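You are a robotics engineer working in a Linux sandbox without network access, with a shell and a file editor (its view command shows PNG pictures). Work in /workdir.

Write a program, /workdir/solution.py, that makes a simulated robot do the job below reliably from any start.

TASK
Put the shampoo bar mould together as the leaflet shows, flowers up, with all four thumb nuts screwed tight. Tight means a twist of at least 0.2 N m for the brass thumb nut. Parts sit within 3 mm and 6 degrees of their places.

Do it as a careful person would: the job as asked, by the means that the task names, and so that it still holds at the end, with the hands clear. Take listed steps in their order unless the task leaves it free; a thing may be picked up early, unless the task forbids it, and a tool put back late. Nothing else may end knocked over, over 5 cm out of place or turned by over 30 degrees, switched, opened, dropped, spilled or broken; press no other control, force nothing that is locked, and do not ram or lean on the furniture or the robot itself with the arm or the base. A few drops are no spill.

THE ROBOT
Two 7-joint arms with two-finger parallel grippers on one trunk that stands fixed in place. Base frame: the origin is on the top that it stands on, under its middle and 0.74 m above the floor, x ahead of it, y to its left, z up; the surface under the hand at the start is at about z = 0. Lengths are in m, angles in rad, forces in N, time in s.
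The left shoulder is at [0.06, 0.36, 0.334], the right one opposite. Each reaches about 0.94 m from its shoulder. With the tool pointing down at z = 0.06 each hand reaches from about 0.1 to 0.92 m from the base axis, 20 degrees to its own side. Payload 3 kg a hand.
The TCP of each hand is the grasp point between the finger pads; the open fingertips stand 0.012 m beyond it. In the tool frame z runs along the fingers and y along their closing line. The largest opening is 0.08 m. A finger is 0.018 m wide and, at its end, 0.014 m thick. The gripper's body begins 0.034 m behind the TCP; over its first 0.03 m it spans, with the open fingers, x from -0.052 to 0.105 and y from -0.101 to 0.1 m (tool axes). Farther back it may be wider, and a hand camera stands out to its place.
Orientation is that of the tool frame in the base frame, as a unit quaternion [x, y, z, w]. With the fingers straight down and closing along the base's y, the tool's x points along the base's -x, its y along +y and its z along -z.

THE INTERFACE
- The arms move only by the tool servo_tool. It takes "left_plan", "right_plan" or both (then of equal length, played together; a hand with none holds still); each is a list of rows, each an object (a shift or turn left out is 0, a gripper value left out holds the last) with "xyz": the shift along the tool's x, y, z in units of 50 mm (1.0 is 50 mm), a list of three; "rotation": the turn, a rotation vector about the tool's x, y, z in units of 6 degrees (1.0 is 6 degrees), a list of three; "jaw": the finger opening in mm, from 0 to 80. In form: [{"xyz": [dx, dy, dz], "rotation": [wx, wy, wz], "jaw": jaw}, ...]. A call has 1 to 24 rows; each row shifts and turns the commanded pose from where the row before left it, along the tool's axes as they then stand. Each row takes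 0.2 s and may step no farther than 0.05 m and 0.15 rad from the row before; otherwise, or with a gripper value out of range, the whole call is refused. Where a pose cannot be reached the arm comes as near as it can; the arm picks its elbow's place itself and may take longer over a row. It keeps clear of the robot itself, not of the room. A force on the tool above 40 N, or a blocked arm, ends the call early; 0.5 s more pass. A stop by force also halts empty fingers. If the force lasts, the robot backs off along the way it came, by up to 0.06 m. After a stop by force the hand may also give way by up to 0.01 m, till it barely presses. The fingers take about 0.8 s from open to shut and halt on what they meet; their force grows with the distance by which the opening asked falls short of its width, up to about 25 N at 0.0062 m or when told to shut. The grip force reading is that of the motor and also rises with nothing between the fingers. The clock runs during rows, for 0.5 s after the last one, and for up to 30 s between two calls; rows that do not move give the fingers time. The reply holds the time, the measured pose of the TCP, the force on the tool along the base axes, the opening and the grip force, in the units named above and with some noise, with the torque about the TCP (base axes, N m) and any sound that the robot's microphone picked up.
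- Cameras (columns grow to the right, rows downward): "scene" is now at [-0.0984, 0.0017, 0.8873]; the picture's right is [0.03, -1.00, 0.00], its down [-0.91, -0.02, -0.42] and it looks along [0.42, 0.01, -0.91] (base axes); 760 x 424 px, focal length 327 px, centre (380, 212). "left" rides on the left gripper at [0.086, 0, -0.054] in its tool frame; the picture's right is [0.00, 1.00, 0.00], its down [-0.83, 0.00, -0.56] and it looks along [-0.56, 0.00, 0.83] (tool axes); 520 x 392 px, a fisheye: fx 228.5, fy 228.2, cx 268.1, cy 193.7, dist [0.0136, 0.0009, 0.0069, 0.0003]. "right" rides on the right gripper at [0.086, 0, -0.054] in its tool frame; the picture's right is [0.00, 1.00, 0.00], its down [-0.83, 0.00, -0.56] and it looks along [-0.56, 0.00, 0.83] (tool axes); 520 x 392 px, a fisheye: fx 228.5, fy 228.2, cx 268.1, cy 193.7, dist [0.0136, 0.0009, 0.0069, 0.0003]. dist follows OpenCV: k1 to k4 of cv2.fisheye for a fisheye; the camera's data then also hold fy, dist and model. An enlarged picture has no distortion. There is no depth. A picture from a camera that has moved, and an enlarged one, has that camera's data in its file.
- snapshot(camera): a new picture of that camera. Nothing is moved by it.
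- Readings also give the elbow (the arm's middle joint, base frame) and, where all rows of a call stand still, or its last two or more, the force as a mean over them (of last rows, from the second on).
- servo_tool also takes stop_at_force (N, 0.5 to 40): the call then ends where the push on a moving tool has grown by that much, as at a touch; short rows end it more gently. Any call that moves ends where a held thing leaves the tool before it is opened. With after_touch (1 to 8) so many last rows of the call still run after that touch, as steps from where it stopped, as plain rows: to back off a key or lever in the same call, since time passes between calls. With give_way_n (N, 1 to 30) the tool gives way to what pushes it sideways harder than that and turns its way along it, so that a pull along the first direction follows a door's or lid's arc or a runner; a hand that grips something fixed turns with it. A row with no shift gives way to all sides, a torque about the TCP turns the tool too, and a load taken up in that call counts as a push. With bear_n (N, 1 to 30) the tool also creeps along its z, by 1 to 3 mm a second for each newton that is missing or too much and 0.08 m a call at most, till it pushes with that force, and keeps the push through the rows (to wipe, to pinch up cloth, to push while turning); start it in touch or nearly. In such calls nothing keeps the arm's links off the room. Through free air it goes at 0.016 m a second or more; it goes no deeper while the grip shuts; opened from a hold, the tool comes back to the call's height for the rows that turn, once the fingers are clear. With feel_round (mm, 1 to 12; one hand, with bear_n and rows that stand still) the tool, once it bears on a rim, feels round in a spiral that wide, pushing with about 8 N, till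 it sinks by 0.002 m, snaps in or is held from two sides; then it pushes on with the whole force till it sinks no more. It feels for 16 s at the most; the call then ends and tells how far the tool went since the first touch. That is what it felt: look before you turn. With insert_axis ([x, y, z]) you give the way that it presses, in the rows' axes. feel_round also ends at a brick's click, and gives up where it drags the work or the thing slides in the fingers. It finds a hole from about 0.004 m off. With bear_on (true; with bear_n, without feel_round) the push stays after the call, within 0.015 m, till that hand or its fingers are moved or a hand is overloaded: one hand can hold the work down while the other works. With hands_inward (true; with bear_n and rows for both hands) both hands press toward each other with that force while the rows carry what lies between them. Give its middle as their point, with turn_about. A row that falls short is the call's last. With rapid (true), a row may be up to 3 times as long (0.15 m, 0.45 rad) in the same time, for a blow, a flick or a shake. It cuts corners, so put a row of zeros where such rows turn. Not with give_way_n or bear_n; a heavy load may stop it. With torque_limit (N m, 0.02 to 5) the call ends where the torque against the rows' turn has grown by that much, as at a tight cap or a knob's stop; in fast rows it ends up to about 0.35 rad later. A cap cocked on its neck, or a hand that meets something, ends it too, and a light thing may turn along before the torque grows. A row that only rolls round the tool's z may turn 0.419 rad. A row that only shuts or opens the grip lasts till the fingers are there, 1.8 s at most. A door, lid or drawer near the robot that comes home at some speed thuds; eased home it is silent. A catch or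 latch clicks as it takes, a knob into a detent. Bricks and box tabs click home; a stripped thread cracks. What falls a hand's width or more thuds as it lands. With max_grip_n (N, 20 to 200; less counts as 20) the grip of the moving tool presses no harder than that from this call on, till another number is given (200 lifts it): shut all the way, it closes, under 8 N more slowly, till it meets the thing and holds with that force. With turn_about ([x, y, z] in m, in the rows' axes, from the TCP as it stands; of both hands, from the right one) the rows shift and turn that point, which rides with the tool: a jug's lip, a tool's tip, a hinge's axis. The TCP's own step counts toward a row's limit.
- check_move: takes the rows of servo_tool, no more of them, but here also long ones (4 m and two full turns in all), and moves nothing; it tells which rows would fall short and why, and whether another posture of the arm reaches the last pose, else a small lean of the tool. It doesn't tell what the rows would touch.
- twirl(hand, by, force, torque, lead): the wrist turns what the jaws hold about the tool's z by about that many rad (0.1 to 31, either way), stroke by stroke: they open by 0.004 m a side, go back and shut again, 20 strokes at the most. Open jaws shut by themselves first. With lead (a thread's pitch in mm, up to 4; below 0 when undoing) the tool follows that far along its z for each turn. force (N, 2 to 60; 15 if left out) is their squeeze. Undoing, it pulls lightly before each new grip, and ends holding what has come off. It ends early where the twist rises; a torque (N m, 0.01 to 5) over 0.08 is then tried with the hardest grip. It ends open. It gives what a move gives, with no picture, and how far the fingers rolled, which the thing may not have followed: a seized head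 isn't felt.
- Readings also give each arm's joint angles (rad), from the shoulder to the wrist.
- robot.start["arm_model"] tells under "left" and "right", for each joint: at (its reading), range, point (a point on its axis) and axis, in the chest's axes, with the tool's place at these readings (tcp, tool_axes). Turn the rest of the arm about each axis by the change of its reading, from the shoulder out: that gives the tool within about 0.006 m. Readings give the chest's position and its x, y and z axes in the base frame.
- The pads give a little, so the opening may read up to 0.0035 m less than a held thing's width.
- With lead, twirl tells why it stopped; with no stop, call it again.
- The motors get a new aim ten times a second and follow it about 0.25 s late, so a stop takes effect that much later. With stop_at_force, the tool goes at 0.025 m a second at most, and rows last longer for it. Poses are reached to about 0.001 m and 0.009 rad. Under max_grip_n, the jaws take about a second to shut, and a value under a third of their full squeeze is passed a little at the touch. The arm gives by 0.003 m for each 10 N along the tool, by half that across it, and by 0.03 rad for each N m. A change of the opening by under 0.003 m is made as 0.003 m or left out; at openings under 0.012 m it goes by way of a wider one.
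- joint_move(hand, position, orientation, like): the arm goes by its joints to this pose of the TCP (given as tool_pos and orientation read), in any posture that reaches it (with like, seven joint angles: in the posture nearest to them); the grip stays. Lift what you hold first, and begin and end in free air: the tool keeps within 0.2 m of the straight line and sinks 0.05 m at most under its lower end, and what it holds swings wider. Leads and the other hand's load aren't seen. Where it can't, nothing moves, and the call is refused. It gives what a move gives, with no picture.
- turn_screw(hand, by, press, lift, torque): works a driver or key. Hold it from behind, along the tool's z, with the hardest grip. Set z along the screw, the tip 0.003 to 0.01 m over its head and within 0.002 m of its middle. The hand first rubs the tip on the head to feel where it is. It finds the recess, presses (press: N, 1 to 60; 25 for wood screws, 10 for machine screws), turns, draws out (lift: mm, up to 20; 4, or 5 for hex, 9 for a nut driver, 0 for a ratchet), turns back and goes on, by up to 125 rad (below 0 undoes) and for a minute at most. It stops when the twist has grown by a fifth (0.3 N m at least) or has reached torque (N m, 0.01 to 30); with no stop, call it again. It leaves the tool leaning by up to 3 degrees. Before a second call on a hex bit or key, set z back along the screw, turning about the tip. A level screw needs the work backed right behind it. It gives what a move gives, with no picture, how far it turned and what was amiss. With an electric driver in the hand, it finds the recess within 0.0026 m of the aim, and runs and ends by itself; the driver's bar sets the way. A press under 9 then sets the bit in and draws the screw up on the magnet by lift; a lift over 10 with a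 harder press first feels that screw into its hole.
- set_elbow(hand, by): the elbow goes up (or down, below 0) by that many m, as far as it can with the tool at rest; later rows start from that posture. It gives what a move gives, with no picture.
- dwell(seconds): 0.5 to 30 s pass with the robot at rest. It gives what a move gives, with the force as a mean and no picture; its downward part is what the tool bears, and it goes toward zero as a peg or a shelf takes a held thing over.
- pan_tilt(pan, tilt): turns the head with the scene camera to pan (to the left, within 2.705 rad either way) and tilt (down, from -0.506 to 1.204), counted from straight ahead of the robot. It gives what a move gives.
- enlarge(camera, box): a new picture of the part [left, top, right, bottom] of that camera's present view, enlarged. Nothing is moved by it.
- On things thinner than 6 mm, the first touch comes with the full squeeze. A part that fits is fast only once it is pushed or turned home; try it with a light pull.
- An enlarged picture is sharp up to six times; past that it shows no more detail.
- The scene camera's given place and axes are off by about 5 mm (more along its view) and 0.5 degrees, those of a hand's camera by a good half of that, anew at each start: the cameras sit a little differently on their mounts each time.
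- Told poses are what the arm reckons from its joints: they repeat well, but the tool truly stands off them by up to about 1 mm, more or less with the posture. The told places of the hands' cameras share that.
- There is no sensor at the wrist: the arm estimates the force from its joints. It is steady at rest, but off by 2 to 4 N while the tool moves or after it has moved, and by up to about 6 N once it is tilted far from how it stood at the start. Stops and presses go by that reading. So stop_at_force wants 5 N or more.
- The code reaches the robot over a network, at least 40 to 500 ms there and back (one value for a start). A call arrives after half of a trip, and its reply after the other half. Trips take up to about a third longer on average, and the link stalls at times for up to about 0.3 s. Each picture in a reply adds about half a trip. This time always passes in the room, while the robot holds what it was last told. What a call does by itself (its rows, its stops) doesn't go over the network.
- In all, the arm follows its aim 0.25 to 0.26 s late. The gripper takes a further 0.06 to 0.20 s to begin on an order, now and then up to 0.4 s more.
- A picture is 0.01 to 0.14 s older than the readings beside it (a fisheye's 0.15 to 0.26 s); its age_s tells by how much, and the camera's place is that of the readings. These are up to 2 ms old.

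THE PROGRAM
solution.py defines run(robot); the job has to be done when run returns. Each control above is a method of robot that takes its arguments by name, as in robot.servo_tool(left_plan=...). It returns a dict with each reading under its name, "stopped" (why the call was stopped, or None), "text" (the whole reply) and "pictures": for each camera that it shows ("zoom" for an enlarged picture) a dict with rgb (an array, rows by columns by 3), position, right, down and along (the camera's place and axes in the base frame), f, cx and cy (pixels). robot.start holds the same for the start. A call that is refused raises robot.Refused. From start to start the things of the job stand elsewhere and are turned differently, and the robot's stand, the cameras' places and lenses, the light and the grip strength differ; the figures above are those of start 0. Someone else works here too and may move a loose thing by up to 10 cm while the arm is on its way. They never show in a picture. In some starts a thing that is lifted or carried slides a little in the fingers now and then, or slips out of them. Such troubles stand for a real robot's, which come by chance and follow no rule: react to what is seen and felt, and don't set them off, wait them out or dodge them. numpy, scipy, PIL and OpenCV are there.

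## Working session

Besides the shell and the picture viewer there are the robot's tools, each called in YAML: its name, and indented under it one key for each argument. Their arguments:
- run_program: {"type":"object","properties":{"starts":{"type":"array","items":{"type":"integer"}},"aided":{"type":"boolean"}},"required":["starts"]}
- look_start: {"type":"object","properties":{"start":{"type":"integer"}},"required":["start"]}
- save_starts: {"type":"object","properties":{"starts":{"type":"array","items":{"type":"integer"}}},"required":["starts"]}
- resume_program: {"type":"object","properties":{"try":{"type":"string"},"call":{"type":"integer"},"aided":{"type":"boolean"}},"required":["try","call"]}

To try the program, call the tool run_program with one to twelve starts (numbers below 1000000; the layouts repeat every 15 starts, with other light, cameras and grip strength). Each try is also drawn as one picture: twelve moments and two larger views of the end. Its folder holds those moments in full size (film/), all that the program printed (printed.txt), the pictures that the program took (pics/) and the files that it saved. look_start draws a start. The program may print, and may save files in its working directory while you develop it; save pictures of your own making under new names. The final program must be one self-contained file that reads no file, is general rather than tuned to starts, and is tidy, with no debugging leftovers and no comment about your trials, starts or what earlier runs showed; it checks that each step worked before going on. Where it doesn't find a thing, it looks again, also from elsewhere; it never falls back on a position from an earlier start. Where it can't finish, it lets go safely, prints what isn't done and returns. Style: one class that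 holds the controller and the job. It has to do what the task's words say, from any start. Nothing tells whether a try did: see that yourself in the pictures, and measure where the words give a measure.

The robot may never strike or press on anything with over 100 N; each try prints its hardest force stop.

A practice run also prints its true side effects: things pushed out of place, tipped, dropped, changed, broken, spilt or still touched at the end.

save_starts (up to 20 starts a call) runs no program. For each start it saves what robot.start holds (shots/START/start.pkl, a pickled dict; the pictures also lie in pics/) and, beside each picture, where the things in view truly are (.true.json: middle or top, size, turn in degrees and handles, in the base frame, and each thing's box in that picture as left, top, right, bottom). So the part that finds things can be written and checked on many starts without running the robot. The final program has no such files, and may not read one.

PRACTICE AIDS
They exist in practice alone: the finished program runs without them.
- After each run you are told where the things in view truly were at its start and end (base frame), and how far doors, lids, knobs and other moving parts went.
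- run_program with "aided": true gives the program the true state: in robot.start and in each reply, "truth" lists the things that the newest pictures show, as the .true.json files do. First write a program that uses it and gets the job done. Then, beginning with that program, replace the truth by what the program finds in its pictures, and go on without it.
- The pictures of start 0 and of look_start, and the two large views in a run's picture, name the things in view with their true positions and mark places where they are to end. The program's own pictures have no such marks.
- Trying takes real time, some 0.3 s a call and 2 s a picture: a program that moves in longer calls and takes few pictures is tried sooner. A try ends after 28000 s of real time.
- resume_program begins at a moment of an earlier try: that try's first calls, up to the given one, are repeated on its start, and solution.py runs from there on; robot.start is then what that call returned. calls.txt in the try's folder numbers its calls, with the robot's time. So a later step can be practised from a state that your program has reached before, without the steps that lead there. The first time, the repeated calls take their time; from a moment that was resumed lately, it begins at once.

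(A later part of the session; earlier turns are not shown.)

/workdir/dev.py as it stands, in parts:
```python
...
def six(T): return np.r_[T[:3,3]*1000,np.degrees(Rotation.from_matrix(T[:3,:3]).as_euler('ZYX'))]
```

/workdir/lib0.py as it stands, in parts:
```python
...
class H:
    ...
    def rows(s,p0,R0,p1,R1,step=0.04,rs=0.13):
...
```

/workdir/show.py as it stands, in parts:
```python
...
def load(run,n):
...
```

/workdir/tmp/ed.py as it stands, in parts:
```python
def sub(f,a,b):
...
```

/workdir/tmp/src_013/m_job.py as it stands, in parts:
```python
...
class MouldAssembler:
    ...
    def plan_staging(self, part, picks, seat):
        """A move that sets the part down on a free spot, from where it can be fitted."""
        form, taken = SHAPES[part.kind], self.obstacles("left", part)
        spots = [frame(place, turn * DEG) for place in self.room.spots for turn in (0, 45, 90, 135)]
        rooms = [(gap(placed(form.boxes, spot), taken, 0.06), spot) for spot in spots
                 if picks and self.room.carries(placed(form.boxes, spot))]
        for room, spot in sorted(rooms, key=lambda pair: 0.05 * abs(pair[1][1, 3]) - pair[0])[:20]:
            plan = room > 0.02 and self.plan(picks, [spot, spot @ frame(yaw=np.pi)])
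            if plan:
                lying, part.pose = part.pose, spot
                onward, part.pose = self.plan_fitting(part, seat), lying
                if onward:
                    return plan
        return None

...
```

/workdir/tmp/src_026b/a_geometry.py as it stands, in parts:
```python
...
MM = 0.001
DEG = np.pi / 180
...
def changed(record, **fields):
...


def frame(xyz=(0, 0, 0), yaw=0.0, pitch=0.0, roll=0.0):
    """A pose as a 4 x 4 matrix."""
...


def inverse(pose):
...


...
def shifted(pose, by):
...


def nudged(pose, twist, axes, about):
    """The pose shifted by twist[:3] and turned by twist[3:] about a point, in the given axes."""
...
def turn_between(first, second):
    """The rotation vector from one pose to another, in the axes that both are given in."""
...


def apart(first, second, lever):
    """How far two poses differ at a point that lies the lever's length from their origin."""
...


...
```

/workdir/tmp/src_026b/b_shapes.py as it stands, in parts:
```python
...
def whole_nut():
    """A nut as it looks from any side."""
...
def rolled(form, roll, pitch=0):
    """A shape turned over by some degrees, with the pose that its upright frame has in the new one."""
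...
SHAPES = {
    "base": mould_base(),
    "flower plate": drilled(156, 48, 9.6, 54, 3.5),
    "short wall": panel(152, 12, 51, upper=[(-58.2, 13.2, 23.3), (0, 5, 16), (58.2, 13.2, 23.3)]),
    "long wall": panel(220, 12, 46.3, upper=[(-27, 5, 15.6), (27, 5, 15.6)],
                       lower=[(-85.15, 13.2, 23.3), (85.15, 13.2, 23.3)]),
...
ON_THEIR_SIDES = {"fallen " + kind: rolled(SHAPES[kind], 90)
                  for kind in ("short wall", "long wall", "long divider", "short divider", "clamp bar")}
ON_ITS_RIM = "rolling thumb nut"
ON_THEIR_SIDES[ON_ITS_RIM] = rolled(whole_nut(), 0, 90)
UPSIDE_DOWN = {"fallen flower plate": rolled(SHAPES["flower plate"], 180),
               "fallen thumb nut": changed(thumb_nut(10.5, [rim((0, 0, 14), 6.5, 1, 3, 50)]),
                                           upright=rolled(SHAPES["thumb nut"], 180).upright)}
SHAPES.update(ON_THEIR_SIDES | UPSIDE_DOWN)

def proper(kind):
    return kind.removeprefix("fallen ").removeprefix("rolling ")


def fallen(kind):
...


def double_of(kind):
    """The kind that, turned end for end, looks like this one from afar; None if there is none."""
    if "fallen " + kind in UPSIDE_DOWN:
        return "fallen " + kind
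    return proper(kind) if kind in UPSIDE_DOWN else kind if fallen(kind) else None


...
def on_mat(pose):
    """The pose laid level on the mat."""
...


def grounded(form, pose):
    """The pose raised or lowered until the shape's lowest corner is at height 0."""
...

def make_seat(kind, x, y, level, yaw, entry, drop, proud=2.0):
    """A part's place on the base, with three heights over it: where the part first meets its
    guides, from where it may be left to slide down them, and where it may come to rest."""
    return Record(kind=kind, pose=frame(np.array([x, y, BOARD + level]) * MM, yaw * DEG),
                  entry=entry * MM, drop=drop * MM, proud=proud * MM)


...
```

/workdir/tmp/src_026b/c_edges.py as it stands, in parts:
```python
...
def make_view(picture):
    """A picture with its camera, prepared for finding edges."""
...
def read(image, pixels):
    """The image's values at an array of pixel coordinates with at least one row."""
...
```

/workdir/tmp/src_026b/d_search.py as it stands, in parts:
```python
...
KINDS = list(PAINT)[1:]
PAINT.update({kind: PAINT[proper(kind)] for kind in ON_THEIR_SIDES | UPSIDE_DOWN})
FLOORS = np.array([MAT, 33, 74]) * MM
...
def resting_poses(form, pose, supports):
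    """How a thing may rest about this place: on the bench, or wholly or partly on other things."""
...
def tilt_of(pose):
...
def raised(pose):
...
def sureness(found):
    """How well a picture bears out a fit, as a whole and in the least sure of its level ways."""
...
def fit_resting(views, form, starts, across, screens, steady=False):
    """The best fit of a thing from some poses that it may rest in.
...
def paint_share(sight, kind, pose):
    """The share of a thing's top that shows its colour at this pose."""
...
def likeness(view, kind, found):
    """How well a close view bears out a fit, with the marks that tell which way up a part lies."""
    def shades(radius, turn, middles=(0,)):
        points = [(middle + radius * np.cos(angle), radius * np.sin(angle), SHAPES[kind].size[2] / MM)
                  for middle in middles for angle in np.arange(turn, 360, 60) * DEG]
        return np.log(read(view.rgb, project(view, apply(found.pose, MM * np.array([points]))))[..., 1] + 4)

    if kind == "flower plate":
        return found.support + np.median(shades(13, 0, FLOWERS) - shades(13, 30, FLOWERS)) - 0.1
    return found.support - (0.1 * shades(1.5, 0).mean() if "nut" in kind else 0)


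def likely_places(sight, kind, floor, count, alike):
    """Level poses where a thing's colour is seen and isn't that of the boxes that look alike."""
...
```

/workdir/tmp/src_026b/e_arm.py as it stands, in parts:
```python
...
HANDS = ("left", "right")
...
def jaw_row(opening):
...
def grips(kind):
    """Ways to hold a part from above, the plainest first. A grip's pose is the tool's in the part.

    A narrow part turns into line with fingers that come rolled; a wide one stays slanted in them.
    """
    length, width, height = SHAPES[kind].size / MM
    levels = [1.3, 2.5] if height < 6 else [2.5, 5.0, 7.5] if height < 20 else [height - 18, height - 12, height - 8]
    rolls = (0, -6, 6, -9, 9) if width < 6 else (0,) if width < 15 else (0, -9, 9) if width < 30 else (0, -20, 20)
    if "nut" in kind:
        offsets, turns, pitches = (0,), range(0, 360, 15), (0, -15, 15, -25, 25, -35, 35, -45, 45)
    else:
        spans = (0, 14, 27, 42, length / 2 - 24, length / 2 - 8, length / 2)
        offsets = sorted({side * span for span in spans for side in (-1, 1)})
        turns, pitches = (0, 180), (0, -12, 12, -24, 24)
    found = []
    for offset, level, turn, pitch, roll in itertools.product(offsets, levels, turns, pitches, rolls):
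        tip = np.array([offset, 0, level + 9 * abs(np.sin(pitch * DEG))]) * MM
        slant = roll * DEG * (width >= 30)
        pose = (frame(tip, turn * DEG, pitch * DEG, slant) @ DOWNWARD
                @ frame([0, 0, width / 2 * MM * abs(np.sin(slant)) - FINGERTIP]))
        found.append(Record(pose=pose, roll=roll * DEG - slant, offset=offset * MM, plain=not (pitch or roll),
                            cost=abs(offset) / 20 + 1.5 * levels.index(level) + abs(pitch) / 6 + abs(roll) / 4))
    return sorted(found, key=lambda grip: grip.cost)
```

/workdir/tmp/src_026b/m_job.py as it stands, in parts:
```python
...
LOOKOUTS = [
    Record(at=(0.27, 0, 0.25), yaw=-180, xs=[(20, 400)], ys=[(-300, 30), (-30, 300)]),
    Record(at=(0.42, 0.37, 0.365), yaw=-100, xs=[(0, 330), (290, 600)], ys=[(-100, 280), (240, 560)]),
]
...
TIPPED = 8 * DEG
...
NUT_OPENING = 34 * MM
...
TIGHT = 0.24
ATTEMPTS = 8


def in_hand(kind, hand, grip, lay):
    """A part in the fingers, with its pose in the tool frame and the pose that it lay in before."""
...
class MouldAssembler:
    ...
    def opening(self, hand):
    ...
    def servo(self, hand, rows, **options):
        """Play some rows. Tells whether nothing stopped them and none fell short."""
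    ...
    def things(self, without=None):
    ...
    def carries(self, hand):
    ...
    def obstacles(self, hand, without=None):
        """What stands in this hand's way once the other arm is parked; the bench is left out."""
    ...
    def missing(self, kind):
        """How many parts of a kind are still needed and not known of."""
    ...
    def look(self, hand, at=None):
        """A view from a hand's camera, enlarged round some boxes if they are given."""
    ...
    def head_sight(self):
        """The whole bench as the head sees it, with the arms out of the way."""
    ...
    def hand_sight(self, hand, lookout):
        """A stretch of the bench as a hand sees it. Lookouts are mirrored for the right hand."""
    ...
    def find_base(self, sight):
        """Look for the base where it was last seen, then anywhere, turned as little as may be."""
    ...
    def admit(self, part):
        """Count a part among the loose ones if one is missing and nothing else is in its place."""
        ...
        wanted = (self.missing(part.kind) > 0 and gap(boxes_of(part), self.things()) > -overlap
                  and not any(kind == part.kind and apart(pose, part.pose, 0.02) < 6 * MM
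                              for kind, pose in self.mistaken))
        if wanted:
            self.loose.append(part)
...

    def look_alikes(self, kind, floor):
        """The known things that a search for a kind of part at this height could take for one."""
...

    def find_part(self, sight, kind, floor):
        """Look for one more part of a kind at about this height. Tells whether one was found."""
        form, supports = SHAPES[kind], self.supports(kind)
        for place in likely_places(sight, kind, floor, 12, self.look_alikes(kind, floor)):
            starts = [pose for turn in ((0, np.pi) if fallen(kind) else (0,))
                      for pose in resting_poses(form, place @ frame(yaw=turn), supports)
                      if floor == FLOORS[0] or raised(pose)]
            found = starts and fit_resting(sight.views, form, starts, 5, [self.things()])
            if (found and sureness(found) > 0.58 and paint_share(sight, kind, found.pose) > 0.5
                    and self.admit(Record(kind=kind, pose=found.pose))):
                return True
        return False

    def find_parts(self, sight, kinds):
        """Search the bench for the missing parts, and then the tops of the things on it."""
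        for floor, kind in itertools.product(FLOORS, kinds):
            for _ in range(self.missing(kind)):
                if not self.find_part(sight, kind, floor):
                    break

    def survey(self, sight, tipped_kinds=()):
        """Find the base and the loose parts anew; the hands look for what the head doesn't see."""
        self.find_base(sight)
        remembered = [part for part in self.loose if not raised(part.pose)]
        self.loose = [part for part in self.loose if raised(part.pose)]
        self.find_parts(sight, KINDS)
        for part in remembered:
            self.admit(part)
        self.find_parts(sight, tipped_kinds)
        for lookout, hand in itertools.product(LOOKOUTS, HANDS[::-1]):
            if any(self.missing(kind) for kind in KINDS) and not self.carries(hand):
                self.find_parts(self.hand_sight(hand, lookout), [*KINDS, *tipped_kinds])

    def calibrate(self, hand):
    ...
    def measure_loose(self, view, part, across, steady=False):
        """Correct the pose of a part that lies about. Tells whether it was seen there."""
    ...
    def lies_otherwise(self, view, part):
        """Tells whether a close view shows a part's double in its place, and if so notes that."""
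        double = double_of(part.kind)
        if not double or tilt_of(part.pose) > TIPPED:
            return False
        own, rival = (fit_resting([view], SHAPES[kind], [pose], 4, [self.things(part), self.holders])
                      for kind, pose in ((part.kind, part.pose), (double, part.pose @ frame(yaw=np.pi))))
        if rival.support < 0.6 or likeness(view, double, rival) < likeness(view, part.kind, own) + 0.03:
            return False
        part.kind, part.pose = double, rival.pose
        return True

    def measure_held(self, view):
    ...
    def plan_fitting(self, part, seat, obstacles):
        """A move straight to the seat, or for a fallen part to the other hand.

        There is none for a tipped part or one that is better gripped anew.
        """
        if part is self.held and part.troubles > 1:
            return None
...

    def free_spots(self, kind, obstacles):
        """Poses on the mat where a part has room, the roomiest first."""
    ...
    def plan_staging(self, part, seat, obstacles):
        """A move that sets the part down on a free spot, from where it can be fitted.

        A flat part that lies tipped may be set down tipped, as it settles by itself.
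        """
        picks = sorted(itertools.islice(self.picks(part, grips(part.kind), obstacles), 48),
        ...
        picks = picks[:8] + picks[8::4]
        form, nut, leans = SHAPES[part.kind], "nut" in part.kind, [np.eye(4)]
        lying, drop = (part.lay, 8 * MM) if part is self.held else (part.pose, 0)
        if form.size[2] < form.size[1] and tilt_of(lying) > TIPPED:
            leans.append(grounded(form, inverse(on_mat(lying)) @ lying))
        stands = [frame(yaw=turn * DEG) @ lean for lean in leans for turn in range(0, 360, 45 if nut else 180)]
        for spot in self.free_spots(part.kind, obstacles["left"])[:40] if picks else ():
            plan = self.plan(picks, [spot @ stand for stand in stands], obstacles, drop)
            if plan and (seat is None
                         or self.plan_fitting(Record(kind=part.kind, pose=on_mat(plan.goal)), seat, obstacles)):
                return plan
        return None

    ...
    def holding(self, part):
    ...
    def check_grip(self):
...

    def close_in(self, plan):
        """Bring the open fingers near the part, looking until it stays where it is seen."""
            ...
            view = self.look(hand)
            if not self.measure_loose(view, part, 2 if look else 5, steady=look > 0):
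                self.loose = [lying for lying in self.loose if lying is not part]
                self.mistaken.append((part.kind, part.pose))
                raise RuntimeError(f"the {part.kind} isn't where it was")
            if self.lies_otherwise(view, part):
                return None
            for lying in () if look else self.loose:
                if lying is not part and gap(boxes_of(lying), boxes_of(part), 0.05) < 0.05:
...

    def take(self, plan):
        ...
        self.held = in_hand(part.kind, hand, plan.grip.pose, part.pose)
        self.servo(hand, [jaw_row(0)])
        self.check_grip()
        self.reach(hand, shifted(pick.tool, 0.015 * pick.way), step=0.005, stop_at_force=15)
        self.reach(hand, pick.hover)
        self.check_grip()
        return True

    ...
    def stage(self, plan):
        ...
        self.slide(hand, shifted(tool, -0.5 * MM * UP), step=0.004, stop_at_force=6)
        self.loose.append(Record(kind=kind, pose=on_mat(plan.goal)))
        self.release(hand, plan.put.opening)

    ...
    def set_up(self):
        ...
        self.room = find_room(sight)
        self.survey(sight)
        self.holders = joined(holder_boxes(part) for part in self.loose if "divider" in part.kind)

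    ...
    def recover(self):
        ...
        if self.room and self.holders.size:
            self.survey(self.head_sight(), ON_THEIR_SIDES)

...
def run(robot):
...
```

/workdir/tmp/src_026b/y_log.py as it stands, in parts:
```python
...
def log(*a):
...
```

```bash
cd /workdir; export PYTHONPATH=$PYTHONPATH:.:tmp OMP_NUM_THREADS=1; cut -c1-250 tmp/bs_old.txt | grep -v "missing \[\] \[\]"; wc -l tmp/bs_old.txt
cat > tmp/e1.py <<'E'
from ed import *
B='/workdir/src/b_shapes.py'; D='/workdir/src/d_search.py'; A='/workdir/src/e_arm.py'
sub(B,'''ON_ITS_RIM = "rolling thumb nut"
ON_THEIR_SIDES[ON_ITS_RIM] = rolled(whole_nut(), 0, 90)
''','''ON_EDGE = {"upended flower plate": rolled(SHAPES["flower plate"], 90),
           "upended thumb nut": rolled(whole_nut(), 0, 90)}
''')
sub(B,'SHAPES.update(ON_THEIR_SIDES | UPSIDE_DOWN)','SHAPES.update(ON_THEIR_SIDES | ON_EDGE | UPSIDE_DOWN)')
sub(B,'removeprefix("rolling ")','removeprefix("upended ")')
sub(B,'''def double_of(kind):
    """The kind that, turned end for end, looks like this one from afar; None if there is none."""
    if "fallen " + kind in UPSIDE_DOWN:
        return "fallen " + kind
    return proper(kind) if kind in UPSIDE_DOWN else kind if fallen(kind) else None
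''','''def doubles(kind):
    """The ways of lying that look like this one from afar."""
    if "nut" in kind:
        return [name for name in SHAPES if "nut" in name and name != kind]
    if "plate" in kind:
        return [name for name in SHAPES if "plate" in name and name != kind and not ON_EDGE.keys() & {name, kind}]
    return [kind] if fallen(kind) else []


def turned(kind, pose):
    """The poses at this place that a part's outline on the bench doesn't tell apart."""
    turns = 8 if kind == "upended thumb nut" else 2 if kind in ON_THEIR_SIDES else 1
    return [pose @ frame(yaw=2 * np.pi * turn / turns) for turn in range(turns)]
''')
sub(D,'for kind in ON_THEIR_SIDES | UPSIDE_DOWN})','for kind in SHAPES if fallen(kind)})')
sub(M,'''    def find_part(self, sight, kind, floor):
        """Look for one more part of a kind at about this height. Tells whether one was found."""
        form, supports = SHAPES[kind], self.supports(kind)
        for place in likely_places(sight, kind, floor, 12, self.look_alikes(kind, floor)):
            starts = [pose for turn in ((0, np.pi) if fallen(kind) else (0,))
                      for pose in resting_poses(form, place @ frame(yaw=turn), supports)
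                      if floor == FLOORS[0] or raised(pose)]
            found = starts and fit_resting(sight.views, form, starts, 5, [self.things()])
            if (found and sureness(found) > 0.58 and paint_share(sight, kind, found.pose) > 0.5
                    and self.admit(Record(kind=kind, pose=found.pose))):
                return True
        return False

    def find_parts(self, sight, kinds):
        """Search the bench for the missing parts, and then the tops of the things on it."""
        for floor, kind in itertools.product(FLOORS, kinds):
            for _ in range(self.missing(kind)):
                if not self.find_part(sight, kind, floor):
                    break

    def survey(self, sight, tipped_kinds=()):
        """Find the base and the loose parts anew; the hands look for what the head doesn't see."""
        self.find_base(sight)
        remembered = [part for part in self.loose if not raised(part.pose)]
        self.loose = [part for part in self.loose if raised(part.pose)]
        self.find_parts(sight, KINDS)
        for part in remembered:
            self.admit(part)
        self.find_parts(sight, tipped_kinds)
        for lookout, hand in itertools.product(LOOKOUTS, HANDS[::-1]):
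            if any(self.missing(kind) for kind in KINDS) and not self.carries(hand):
                self.find_parts(self.hand_sight(hand, lookout), [*KINDS, *tipped_kinds])
''','''    def sightings(self, sight, kind, floor):
        """The parts of a kind that may lie at about this height, each with how sure that is."""
        form, supports, eye = SHAPES[kind], self.supports(kind), sight.views[0].pose[:3, 3]
        for place in likely_places(sight, kind, floor, 12, self.look_alikes(kind, floor)):
            slant = (eye - place[:3, 3]) * [1, 1, 0] / (eye[2] - floor - form.size[2])
            starts = [shifted(pose, slant * (pose[2, 3] - floor)) for start in turned(kind, place)
                      for pose in resting_poses(form, start, supports) if floor == FLOORS[0] or raised(pose)]
            found = starts and fit_resting(sight.views, form, starts, 5, [self.things()])
            if found and paint_share(sight, kind, found.pose) > 0.5:
                yield Record(kind=kind, pose=found.pose, sure=sureness(found))

    def find_parts(self, sight, kinds):
        """Search the bench for the missing parts, then the tops of the things on it.

        Unsure sightings wait until nothing surer is found. Gives them, the surest first.
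        """
        unsure = []
        for floor, kind in itertools.product(FLOORS, kinds):
            for _ in range(self.missing(kind)):
                for part in self.sightings(sight, kind, floor):
                    if part.sure > SURE and self.admit(part):
                        break
                    unsure.append(part)
                else:
                    break
        unsure.sort(key=lambda part: 0.05 * fallen(part.kind) - part.sure)
        return [part for part in unsure if not (part.sure > LIKELY and self.admit(part))]

    def survey(self, sight, kinds):
        """Find the base and the loose parts anew; the hands look for what the head doesn't see.

        Only the nuts are of brass, so in the end a faint sighting of one is worth a closer look.
        """
        self.find_base(sight)
        remembered = [part for part in self.loose if not raised(part.pose)]
        self.loose = [part for part in self.loose if raised(part.pose)]
        faint = self.find_parts(sight, kinds)
        for part in remembered:
            self.admit(part)
        for lookout, hand in itertools.product(LOOKOUTS, HANDS[::-1]):
            if any(self.missing(kind) for kind in KINDS) and not self.carries(hand):
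                faint += self.find_parts(self.hand_sight(hand, lookout), kinds)
        for part in sorted(faint, key=lambda part: -part.sure):
            if "nut" in part.kind and part.sure > FAINT:
                self.admit(part)
''')
sub(M,'ATTEMPTS = 8\n','ATTEMPTS = 8\nSURE, LIKELY, FAINT = 0.72, 0.58, 0.35\n')
sub(M,'        self.survey(sight)\n','        self.survey(sight, KINDS)\n')
sub(M,'self.survey(self.head_sight(), ON_THEIR_SIDES)','self.survey(self.head_sight(), [*KINDS, *ON_THEIR_SIDES, *ON_EDGE])')
sub(M,'''        """Tells whether a close view shows a part's double in its place, and if so notes that."""
        double = double_of(part.kind)
        if not double or tilt_of(part.pose) > TIPPED:
            return False
        own, rival = (fit_resting([view], SHAPES[kind], [pose], 4, [self.things(part), self.holders])
                      for kind, pose in ((part.kind, part.pose), (double, part.pose @ frame(yaw=np.pi))))
        if rival.support < 0.6 or likeness(view, double, rival) < likeness(view, part.kind, own) + 0.03:
            return False
        part.kind, part.pose = double, rival.pose
        return True
''','''        """Tells whether a close view shows that a part lies another way up, and if so notes that."""
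        def rated(kind, starts):
            found = fit_resting([view], SHAPES[kind], starts, 4, [self.things(part), self.holders])
            return changed(found, kind=kind, likeness=likeness(view, kind, found))

        if not doubles(part.kind) or tilt_of(part.pose) > TIPPED:
            return False
        rival = max((rated(kind, turned(kind, part.pose)) for kind in doubles(part.kind)),
                    key=lambda found: found.likeness)
        if rival.support < 0.5 or rival.likeness < rated(part.kind, [part.pose]).likeness + 0.03:
            return False
        part.kind, part.pose = rival.kind, rival.pose
        return True
''')
sub(M,'''            if not self.measure_loose(view, part, 2 if look else 5, steady=look > 0):
                self.loose = [lying for lying in self.loose if lying is not part]
                self.mistaken.append((part.kind, part.pose))
                raise RuntimeError(f"the {part.kind} isn't where it was")
            if self.lies_otherwise(view, part):
                return None
''','''            seen = self.measure_loose(view, part, 2 if look else 5, steady=look > 0)
            if self.lies_otherwise(view, part):
                return None
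            self.check_there(part, seen)
''')
sub(M,'''    def close_in(self, plan):''','''    def check_there(self, part, there):
        """Strike out a loose part that isn't at its place, and see that it isn't found there again."""
        if not there:
            self.loose = [lying for lying in self.loose if lying is not part]
            self.mistaken.append(part)
            raise RuntimeError(f"the {part.kind} isn't where it was")

    def close_in(self, plan):''')
sub(M,'''        self.loose = [lying for lying in self.loose if lying is not part]
        self.held = in_hand(part.kind, hand, plan.grip.pose, part.pose)
        self.servo(hand, [jaw_row(0)])
        self.check_grip()
''','''        self.servo(hand, [jaw_row(0)])
        self.check_there(part, self.opening(hand) > 0.5 * MM)
        self.loose = [lying for lying in self.loose if lying is not part]
        self.held = in_hand(part.kind, hand, plan.grip.pose, part.pose)
        self.check_grip()
''')
sub(M,'''                  and not any(kind == part.kind and apart(pose, part.pose, 0.02) < 6 * MM
                              for kind, pose in self.mistaken))''','''                  and not any(ghost.kind == part.kind and apart(ghost.pose, part.pose, 0.02) < 6 * MM
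                              for ghost in self.mistaken))''')
sub(M,'''        self.servo(hand, [jaw_row(0)])
        met = not''','''        self.servo(hand, [jaw_row(0)])
        if not self.holding(Record(kind="thumb nut", hand=hand)):
            self.servo(hand, [jaw_row(NUT_OPENING)])
            raise RuntimeError("the fingers don't get hold of a thumb nut")
        met = not''')
sub(M,'''        There is none for a tipped part or one that is better gripped anew.
        """
        if part is self.held and part.troubles > 1:''','''        There is none for a part that is tipped or on edge, or that is better gripped anew.
        """
        if part.kind in ON_EDGE or part is self.held and part.troubles > 1:''')
sub(M,'''        """A move that sets the part down on a free spot, from where it can be fitted.

        A flat part that lies tipped may be set down tipped, as it settles by itself.
        """''','''        """A move that sets the part down on a free spot, from where it can be fitted."""''')
sub(M,'''        form, nut, leans = SHAPES[part.kind], "nut" in part.kind, [np.eye(4)]
        lying, drop = (part.lay, 8 * MM) if part is self.held else (part.pose, 0)
        if form.size[2] < form.size[1] and tilt_of(lying) > TIPPED:
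            leans.append(grounded(form, inverse(on_mat(lying)) @ lying))
        stands = [frame(yaw=turn * DEG) @ lean for lean in leans for turn in range(0, 360, 45 if nut else 180)]
        for spot in self.free_spots(part.kind, obstacles["left"])[:40] if picks else ():
            plan = self.plan(picks, [spot @ stand for stand in stands], obstacles, drop)
            if plan and (seat is None
                         or self.plan_fitting(Record(kind=part.kind, pose=on_mat(plan.goal)), seat, obstacles)):
                return plan
''','''        lying, drop = (part.lay, 8 * MM) if part is self.held else (part.pose, 0)
        ways = [frame(yaw=turn * DEG) @ stand for stand in stands(part.kind, lying)
                for turn in range(0, 360, 45 if "nut" in part.kind else 180)]
        for spot in self.free_spots(at_rest(part.kind, lying).kind, obstacles["left"])[:40] if picks else ():
            plan = self.plan(picks, [spot @ way for way in ways], obstacles, drop)
            if plan and (seat is None or self.plan_fitting(at_rest(part.kind, plan.goal), seat, obstacles)):
                return plan
''')
sub(M,'self.loose.append(Record(kind=kind, pose=on_mat(plan.goal)))','self.loose.append(at_rest(kind, plan.goal))')
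sub(B,'''def make_seat(''','''def stands(kind, lying):
    """How a part may be set down at a spot: level, or leaning so that it settles flat by itself.

    A flat part may lean as it lay before. One on edge leans toward its underside.
    """
    form = SHAPES[kind]
    if kind in ON_EDGE:
        turn = np.r_[0, 0, 0, turn_between(form.upright, np.eye(4))]
        return [grounded(form, nudged(np.eye(4), share * turn, np.eye(3), form.middle))
                for share in ((1, 0.8, 0.6) if "nut" in kind else (0.27,))]
    tipped = form.size[2] < form.size[1] and tilt_of(lying) > TIPPED
    return [np.eye(4)] + [grounded(form, inverse(on_mat(lying)) @ lying)] * int(tipped)


def at_rest(kind, pose):
    """A part as it comes to lie once it is let go at this pose on the mat."""
    if kind in ON_EDGE:
        kind, pose = proper(kind), pose @ SHAPES[kind].upright
    return Record(kind=kind, pose=on_mat(pose))


def make_seat(''')
sub(A,'''    levels = [1.3, 2.5] if height < 6 else [2.5, 5.0, 7.5] if height < 20 else''','''    levels = [1.3, 2.5] if height < 6 else [2.5, 5.0, 7.5] if height < 30 else''')
sub(A,'''        offsets, turns, pitches = (0,), range(0, 360, 15), (0, -15, 15, -25, 25, -35, 35, -45, 45)
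''','''        offsets, turns = (0,), range(0, 360, 180 if kind in ON_EDGE else 15)
        pitches = [0] + [side * pitch for pitch in range(15, 70, 10) for side in (-1, 1)]
''')
E
python tmp/e1.py; python - <<'E'
from dev import *
for k in SHAPES: print(k,SHAPES[k].size*1000,doubles(k) if k not in('base','mat','leaflet') else '')
for k in ON_EDGE:
    print(k,[six(s) for s in stands(k,np.eye(4))],[six(at_rest(k,s).pose) for s in stands(k,np.eye(4))],len(grips(k)))
E
```

```text
018_start121 v11 f0 missing ['thumb nut'] [] 28s
018_start121 v31 f1 missing ['thumb nut'] [] 28s
018_start124 v11 f0 missing [] ['BAD thumb nut e[ 2.  2. -1.] tilt 26/38 at [ 197. -171.   11.] s0.00'] 10s
018_start124 v27 f1 missing [] ['BAD thumb nut e[ 2.  2. -1.] tilt 26/38 at [ 197. -171.   11.] s0.00'] 9s
019_start135 v25 f1 missing [] ['flower plate e[-1.  0.  1.] tilt 13/14 at [396.  47.  37.] s0.00'] 13s
019_start136 v11 f0 missing ['thumb nut'] [] 28s
019_start136 v31 f1 missing ['thumb nut'] [] 28s
019_start136 v80 f7 missing ['thumb nut'] [] 26s
019_start136 v98 f8 missing ['thumb nut', 'short divider'] [] 38s
019_start136 v119 f10 missing [] ['BAD rolling thumb nut e[-3.  1. -5.] tilt 90/0 at [100. -20.  12.] s0.00'] 9s
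019_start138 v90 f9 missing ['clamp bar'] [] 9s
019_start139 v11 f0 missing [] ['BAD thumb nut e[ 4.  1. -1.] tilt 27/38 at [ 195. -170.   11.] s0.00'] 10s
019_start139 v72 f9 missing ['clamp bar'] ['BAD thumb nut e[ 4.  1. -1.] tilt 23/37 at [ 195. -170.   11.] s0.00'] 13s
019_start139 v79 f9 missing [] ['BAD thumb nut e[ 4.  0. -1.] tilt 24/37 at [ 195. -169.   11.] s0.00'] 4s
019_start139 v111 f12 missing [] ['BAD thumb nut e[ 4.  1. -1.] tilt 24/37 at [ 195. -170.   11.] s0.00'] 2s
019_start141 v11 f0 missing [] ['BAD thumb nut e[-5.  1.  3.] tilt 32/0 at [214. -65.  12.] s0.00'] 12s
019_start141 v64 f6 missing ['clamp bar', 'long divider'] ['BAD thumb nut e[-5.  1.  3.] tilt 32/0 at [214. -65.  12.] s0.00'] 26s
019_start141 v146 ERR RuntimeError("the base isn't seen")
019_start141 v150 ERR RuntimeError("the base isn't seen")
019_start143 v11 f0 missing [] ['BAD thumb nut e[-1.  1. -2.] tilt 27/16 at [ 200. -378.   11.] s0.00'] 10s
019_start143 v22 f1 missing [] ['BAD thumb nut e[-1.  1. -2.] tilt 27/16 at [ 200. -378.   11.] s0.00'] 9s
019_start143 v105 f12 missing [] ['BAD thumb nut e[-1. -0. -2.] tilt 27/16 at [ 200. -378.   11.] s0.00'] 2s
019_start143 v133 f13 missing [] ['BAD thumb nut e[-1.  0. -2.] tilt 27/15 at [ 200. -378.   11.] s0.00'] 1s
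019_start143 v155 f14 missing [] ['BAD thumb nut e[-1.  0. -2.] tilt 27/15 at [ 200. -378.   11.] s0.00'] 1s
019_start144 v86 f7 missing ['short divider'] [] 16s
019_start144 v103 f7 missing ['short divider'] [] 15s
019_start144 v121 f7 missing ['short divider'] [] 14s
019_start144 v141 f7 missing ['short divider'] [] 14s
019_start144 v159 f7 missing ['short divider'] [] 17s
019_start149 v11 f0 missing [] ['BAD thumb nut e[ 0.  0. -2.] tilt 25/15 at [ 198. -152.   11.] s0.00'] 9s
019_start149 v17 f0 missing [] ['flower plate e[ 1. -0. -0.] tilt 0/0 at [358.  64.  33.] s0.00', 'BAD thumb nut e[-0.  0. -2.] tilt 25/15 at [ 198. -152.   11.] s0.00'] 12s
019_start149 v36 f0 missing [] ['flower plate e[ 0. -0. -0.] tilt 0/0 at [359.  64.  33.] s0.00', 'BAD thumb nut e[-0.  0. -2.] tilt 25/15 at [ 198. -152.   11.] s0.00', 'flower plate e[ 1. -0. -1.] tilt 8/7 at [328. 106.  41.] s0.00'] 15s
022_start150 v54 f5 missing [] ['fallen long wall e[ 0. -0. -0.] tilt 90/90 at [367. 311.  14.] s0.00'] 19s
022_start152 v70 f6 missing ['long divider'] [] 15s
022_start156 v11 f0 missing ['clamp bar'] [] 22s
022_start156 v83 f9 missing ['clamp bar'] [] 13s
022_start157 v11 f0 missing [] ['BAD thumb nut e[1. 2. 2.] tilt 0/16 at [ 310. -301.    7.] s0.00'] 11s
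022_start157 v29 f1 missing [] ['BAD thumb nut e[1. 2. 2.] tilt 0/16 at [ 310. -301.    7.] s0.00'] 10s
022_start157 v54 f4 missing [] ['BAD thumb nut e[1. 2. 2.] tilt 0/16 at [ 310. -301.    7.] s0.00', 'BAD clamp bar e[-3. -2.  2.] tilt 1/0 at [461. 511.  12.] s0.00'] 9s
022_start158 v11 f0 missing [] ['BAD thumb nut e[-4.  1. -2.] tilt 27/16 at [ 203. -378.   11.] s0.00'] 11s
022_start158 v71 f7 missing ['short divider'] ['BAD thumb nut e[-3.  1. -2.] tilt 27/16 at [ 202. -378.   11.] s0.00'] 27s
022_start158 v86 f7 missing ['short divider'] ['BAD thumb nut e[-4.  1. -2.] tilt 27/16 at [ 203. -378.   11.] s0.00'] 30s
022_start159 v76 f6 missing ['long divider'] [] 13s
022_start159 v91 f6 missing ['long divider'] [] 14s
022_start160 v11 f0 missing [] ['BAD thumb nut e[1. 2. 2.] tilt 0/16 at [ 257. -401.    7.] s0.00'] 11s
022_start161 v34 f1 missing [] ['BAD long divider e[-5. -1. -0.] tilt 1/0 at [509. 107.  31.] s0.00'] 11s
022_start161 v118 f12 missing [] ['BAD thumb nut e[ 1.  1. -0.] tilt 0/180 at [267.  -7.  15.] s0.00'] 2s
022_start161 v131 f12 missing [] ['BAD rolling thumb nut e[  0.  -1. -19.] tilt 90/0 at [ 200. -164.   26.] s0.00'] 5s
022_start163 v64 f6 missing ['long divider'] [] 16s
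022_start163 v80 f6 missing ['long divider'] [] 15s
022_start163 v89 f6 missing ['long divider'] [] 15s
022_start163 v108 f6 missing ['long divider'] [] 14s
022_start164 v11 f0 missing [] ['BAD thumb nut e[-1.  0. -2.] tilt 27/15 at [ 199. -152.   11.] s0.00'] 10s
022_start164 v17 f0 missing [] ['BAD thumb nut e[-1.  0. -2.] tilt 27/15 at [ 199. -152.   11.] s0.00'] 9s
026_start165 v11 f0 missing [] ['BAD long divider e[-5.  0. -0.] tilt 0/0 at [498. 110.  31.] s0.00'] 11s
026_start165 v72 f9 missing ['clamp bar'] [] 9s
026_start166 v11 f0 missing ['thumb nut'] [] 31s
026_start166 v144 f14 missing ['thumb nut'] [] 25s
026_start168 v11 f0 missing [] ['BAD long divider e[-5. -1. -0.] tilt 1/0 at [498. 111.  31.] s0.00'] 10s
026_start168 v29 f2 missing [] ['BAD long divider e[-5. -1. -0.] tilt 1/0 at [498. 111.  31.] s0.00', 'fallen short wall e[-0. -0. -0.] tilt 90/90 at [379. 388.  14.] s0.00'] 19s
026_start169 v11 f0 missing [] ['BAD thumb nut e[3. 2. 3.] tilt 0/38 at [ 196. -172.    7.] s0.00'] 11s
026_start169 v78 f9 missing ['clamp bar'] ['BAD thumb nut e[ 1.  1. -1.] tilt 25/37 at [ 198. -171.   11.] s0.00'] 16s
101 tmp/bs_old.txt
base [236.  190.   19.5] 
flower plate [156.   48.    9.6] ['fallen flower plate']
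short wall [152.  12.  51.] []
long wall [220.   12.   46.3] []
long divider [182.    4.   45.8] []
short divider [128.   4.  35.] []
clamp bar [176.  20.  12.] []
thumb nut [26. 26. 14.] ['upended thumb nut', 'fallen thumb nut']
leaflet [423.5   1.  300. ] 
mat [320.  800.    8.2] 
fallen short wall [152.  51.  12.] ['fallen short wall']
fallen long wall [220.   46.3  12. ] ['fallen long wall']
fallen long divider [182.   45.8   4. ] ['fallen long divider']
fallen short divider [128.  35.   4.] ['fallen short divider']
fallen clamp bar [176.  12.  20.] ['fallen clamp bar']
upended flower plate [156.    9.6  48. ] []
upended thumb nut [14. 24. 24.] ['thumb nut', 'fallen thumb nut']
fallen flower plate [156.   48.    9.6] ['flower plate']
fallen thumb nut [26. 26. 14.] ['thumb nut', 'upended thumb nut']
upended flower plate [array([  0.  ,  -9.88,   1.98,   0.  ,   0.  , -24.3 ])] [array([0.  , 4.37, 8.2 , 0.  , 0.  , 0.  ])] 390
upended thumb nut [array([ 12.,   0.,   7.,   0., -90.,   0.]), array([ 11.41,   0.  ,   4.34,   0.  , -72.  ,   0.  ]), array([  9.71,   0.  ,   2.43,   0.  , -54.  ,   0.  ])] [array([0. , 0. , 8.2, 0. , 0. , 0. ]), array([-2.16,  0.  ,  8.2 ,  0.  ,  0.  ,  0.  ]), array([-4.11,  0.  ,  8.2 ,  0.  ,  0.  ,  0.  ])] 234<sys>:0: UserWarning: Gimbal lock detected. Setting third angle to zero since it is not possible to uniquely determine all angles.
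```

```bash
cd /workdir; export PYTHONPATH=$PYTHONPATH:.:tmp OMP_NUM_THREADS=1; cat > tmp/e2.py <<'E'
from ed import *
B='/workdir/src/b_shapes.py'
sub(B,'''    """The ways of lying that look like this one from afar."""
    if "nut" in kind:
        return [name for name in SHAPES if "nut" in name and name != kind]
    if "plate" in kind:
        return [name for name in SHAPES if "plate" in name and name != kind and not ON_EDGE.keys() & {name, kind}]
    return [kind] if fallen(kind) else []
''','''    """The ways of lying that look like this one from afar. A part on its side may lie either way round."""
    others = [name for family in DOUBLES if kind in family for name in family if name != kind]
    return [kind] if kind in ON_THEIR_SIDES else others
''')
sub(B,'''SHAPES.update(ON_THEIR_SIDES | ON_EDGE | UPSIDE_DOWN)
''','''SHAPES.update(ON_THEIR_SIDES | ON_EDGE | UPSIDE_DOWN)
DOUBLES = [("flower plate", "fallen flower plate"), ("thumb nut", "fallen thumb nut", "upended thumb nut")]
''')
E
python tmp/e2.py
cat > tmp/bl.py <<'E'
# lies_otherwise on all logged close looks of nuts
from show import *
import re, multiprocessing as mp
def one(run):
    L=open(run+'/log.txt').read().split('\n'); F=pickle.load(open(run+'/fits.pkl','rb')); rows=[]; last=None
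    for l in L:
        m=re.match(r'\s+fit#(\d+) v(\d+) measure_loose (thumb nut|fallen thumb nut)',l)
        if not m or int(m[1])>=len(F) or m[2]==last: continue
        last=m[2]; f=F[int(m[1])]
        n,pose,sc=f['views'][0]; p=load(run,n); v=make_view(p); v.pose=pose; v.screens=sc
        if round(f['doubt'][0]*1000)==3 or tilt_of(f['result'])>TIPPED: continue
        th=[x for x in p['truth'] or [] if 'nut' in x['name']]
        if not th: continue
        x=min(th,key=lambda x:np.linalg.norm(f['pose'][:3,3]-x['centre'])); row=[x['tilt'],np.linalg.norm((f['pose'][:3,3]-x['centre'])[:2])*1000]
        for k in DOUBLES[1]:
            r=fit_resting([v],SHAPES[k],turned(k,f['result']),4,f['screens']); row+=[r.support,sureness(r),likeness(v,k,r)]
        rows.append((run[-12:],n,np.array(row)))
    return rows
if __name__=='__main__':
    runs=sorted(glob.glob('/workdir/runs/022*')+glob.glob('/workdir/runs/026*')+glob.glob('/workdir/runs/025*'))
    with mp.Pool(2) as p: R=sum(p.map(one,runs),[])
    A=np.array([r[2] for r in R if r[2][0]<45 and r[2][1]<10]); print(len(A)); print(np.percentile(np.c_[A[:,2:],A[:,7]-A[:,4],A[:,10]-A[:,4]],[0,3,50,97,100],axis=0))
    for r in R:
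        a=r[2]
        if a[0]>45 or a[1]>10 or max(a[7],a[10])>a[4]-0.03: print(r[0],r[1],a)
E
time python tmp/bl.py
```

```text
214
[[ 0.39  0.35  0.07  0.26  0.2  -0.16  0.32  0.3  -0.1  -0.68 -0.77]
 [ 0.57  0.43  0.28  0.31  0.25 -0.06  0.37  0.32 -0.04 -0.63 -0.69]
 [ 0.78  0.69  0.54  0.42  0.37  0.06  0.5   0.45  0.08 -0.49 -0.46]
 [ 0.98  0.98  0.72  0.64  0.57  0.25  0.64  0.6   0.23 -0.18 -0.18]
 [ 1.    1.    0.78  0.68  0.63  0.3   0.75  0.69  0.38 -0.03  0.06]]
022_start157 101 [16.    1.65  0.39  0.35  0.07  0.35  0.34  0.04  0.55  0.38  0.13]
022_start161 122 [180.     1.07   0.72   0.72   0.35   0.66   0.65   0.41   0.53   0.42   0.11]
022_start161 123 [180.     5.14   0.73   0.72   0.39   0.81   0.78   0.59   0.48   0.46   0.08]
022_start164 125 [15.    1.47  0.65  0.6   0.32  0.37  0.34  0.01  0.75  0.69  0.38]
025_start161 5 [180.     1.11   0.72   0.72   0.36   0.71   0.67   0.47   0.49   0.39   0.07]
025_start161 6 [180.     1.17   0.7    0.68   0.34   0.57   0.55   0.33   0.44   0.37   0.03]
025_start161 7 [180.     1.69   0.57   0.57   0.17   0.61   0.59   0.4    0.58   0.55   0.19]
026_start168 114 [ 0.   72.21  0.19  0.16 -0.23  0.22  0.15 -0.18  0.25  0.23 -0.16]
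026_start175 151 [16.    2.87  0.58  0.5   0.24  0.54  0.48  0.11  0.65  0.55  0.22]
026_start177 133 [90.    3.5   0.42  0.36 -0.01  0.44  0.38  0.01  0.57  0.52  0.14]
026_start177 134 [90.    2.34  0.35  0.35 -0.05  0.42  0.35  0.02  0.55  0.49  0.15]
026_start177 173 [90.    4.44  0.45  0.45 -0.01  0.45  0.42 -0.01  0.61  0.6   0.16]
026_start177 174 [90.    4.22  0.44  0.42  0.01  0.41  0.38 -0.02  0.71  0.57  0.28]
026_start177 175 [90.    4.17  0.37  0.36 -0.05  0.34  0.33 -0.09  0.59  0.52  0.15]
026_start177 177 [90.    3.7   0.42  0.38  0.02  0.36  0.33 -0.09  0.65  0.62  0.21]
026_start177 178 [90.    3.91  0.45  0.3   0.05  0.42  0.37 -0.    0.6   0.56  0.17]
026_start177 183 [90.    2.78  0.42  0.32 -0.01  0.41  0.34 -0.02  0.73  0.71  0.29]
026_start177 184 [90.    7.51  0.38  0.27 -0.01  0.44  0.37  0.02  0.77  0.74  0.36]
026_start178 104 [ 0.   59.62  0.09  0.09 -0.34  0.05  0.05 -0.36  0.06  0.06 -0.37]
real	2m3.505s
user	2m1.427s
sys	0m1.000s
```

```bash
cd /workdir; export PYTHONPATH=$PYTHONPATH:.:tmp OMP_NUM_THREADS=1; cat > tmp/e3.py <<'E'
from ed import *
D='/workdir/src/d_search.py'
sub(D,'''    return found.support - (0.1 * shades(1.5, 0).mean() if "nut" in kind else 0)''','''    if "nut" in kind:
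        return found.support - 0.1 * shades(1.5, 0).mean() - 0.07 * (kind in ON_EDGE)
    return found.support''')
sub(M,'if rival.support < 0.5 or rival.likeness','if sureness(rival) < 0.45 or rival.likeness')
E
python tmp/e3.py; cut -c1-250 tmp/bs_old.txt | tail -32 | grep -v "missing \[\] \[\]" | tail -14; cat /tmp/bash_jobs.1000/46adb1f8fbb0/rc; timeout 560 python tmp/bs.py 026_start172 026_start177 026_start166 026_start173 2>&1 | cut -c1-260
```

```text
026_start171 v11 f0 missing ['clamp bar'] [] 21s
026_start172 v11 f0 missing [] ['BAD thumb nut e[-0.  2.  2.] tilt 0/16 at [ 311. -301.    7.] s0.00'] 11s
026_start172 v22 f1 missing [] ['BAD thumb nut e[-0.  2.  2.] tilt 0/16 at [ 311. -301.    7.] s0.00'] 11s
026_start172 v28 f1 missing ['flower plate'] ['BAD thumb nut e[0. 2. 2.] tilt 0/16 at [ 311. -301.    7.] s0.00'] 27s
026_start172 v94 f1 missing ['flower plate'] ['BAD thumb nut e[-0.  2.  2.] tilt 0/16 at [ 311. -301.    7.] s0.00'] 31s
026_start172 v99 f1 missing ['flower plate'] ['BAD thumb nut e[-0.  2.  2.] tilt 0/16 at [ 311. -301.    7.] s0.00'] 47s
026_start173 v11 f0 missing [] ['BAD thumb nut e[ 1.  0. -2.] tilt 27/16 at [ 198. -377.   11.] s0.00'] 25s
026_start173 v152 f14 missing [] ['BAD thumb nut e[ 1. -1. -2.] tilt 27/15 at [ 198. -377.   11.] s0.00'] 4s
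026_start175 v11 f0 missing [] ['BAD thumb nut e[2. 2. 2.] tilt 0/16 at [ 256. -401.    7.] s0.00'] 25s
026_start177 v11 f0 missing [] ['BAD long divider e[-5. -1. -0.] tilt 1/0 at [498. 111.  31.] s0.00'] 25s
026_start177 v129 f14 missing [] ['BAD thumb nut e[1. 3. 5.] tilt 0/90 at [  56. -161.    7.] s0.00'] 5s
026_start177 v179 f14 missing [] ['BAD thumb nut e[1. 3. 5.] tilt 0/90 at [239. 304.  15.] s0.00'] 4s
026_start178 v11 f0 missing [] ['BAD fallen long divider e[-9. -1. 12.] tilt 112/0 at [502. 111.  19.] s0.00'] 47s
026_start178 v74 f8 missing ['short divider'] [] 38s
0
026_start166 v11 f0 missing ['thumb nut'] [] 36s
026_start166 v144 f14 missing ['thumb nut'] [] 10s
026_start172 v11 f0 missing ['thumb nut'] ['BAD thumb nut e[-0.  2.  2.] tilt 0/16 at [ 311. -301.    7.] s0.64'] 95s
026_start172 v22 f1 missing [] ['BAD thumb nut e[-0.  2.  2.] tilt 0/16 at [ 311. -301.    7.] s0.67'] 92s
026_start172 v28 f1 missing ['flower plate'] ['BAD thumb nut e[-0.  2.  2.] tilt 0/16 at [ 311. -301.    7.] s0.63'] 98s
026_start172 v94 f1 missing ['flower plate'] ['BAD thumb nut e[-0.  2.  2.] tilt 0/16 at [ 311. -301.    7.] s0.69'] 98s
026_start172 v99 f1 missing ['flower plate', 'thumb nut'] ['BAD thumb nut e[-0.  2.  2.] tilt 0/16 at [ 311. -301.    7.] s0.60'] 101s
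026_start173 v11 f0 missing [] ['BAD thumb nut e[ 2. -2. -8.] tilt 35/16 at [ 197. -375.   17.] s0.65'] 12s
026_start173 v152 f14 missing [] ['BAD thumb nut e[ 1. -1. -2.] tilt 27/15 at [ 198. -377.   11.] s0.71'] 6s
026_start177 v11 f0 missing [] ['BAD long divider e[-5. -1. -0.] tilt 1/0 at [498. 111.  31.] s0.81'] 12s
026_start177 v129 f14 missing ['thumb nut'] [] 8s
026_start177 v179 f14 missing [] ['BAD thumb nut e[1. 3. 5.] tilt 0/90 at [239. 304.  15.] s0.62'] 8s
```

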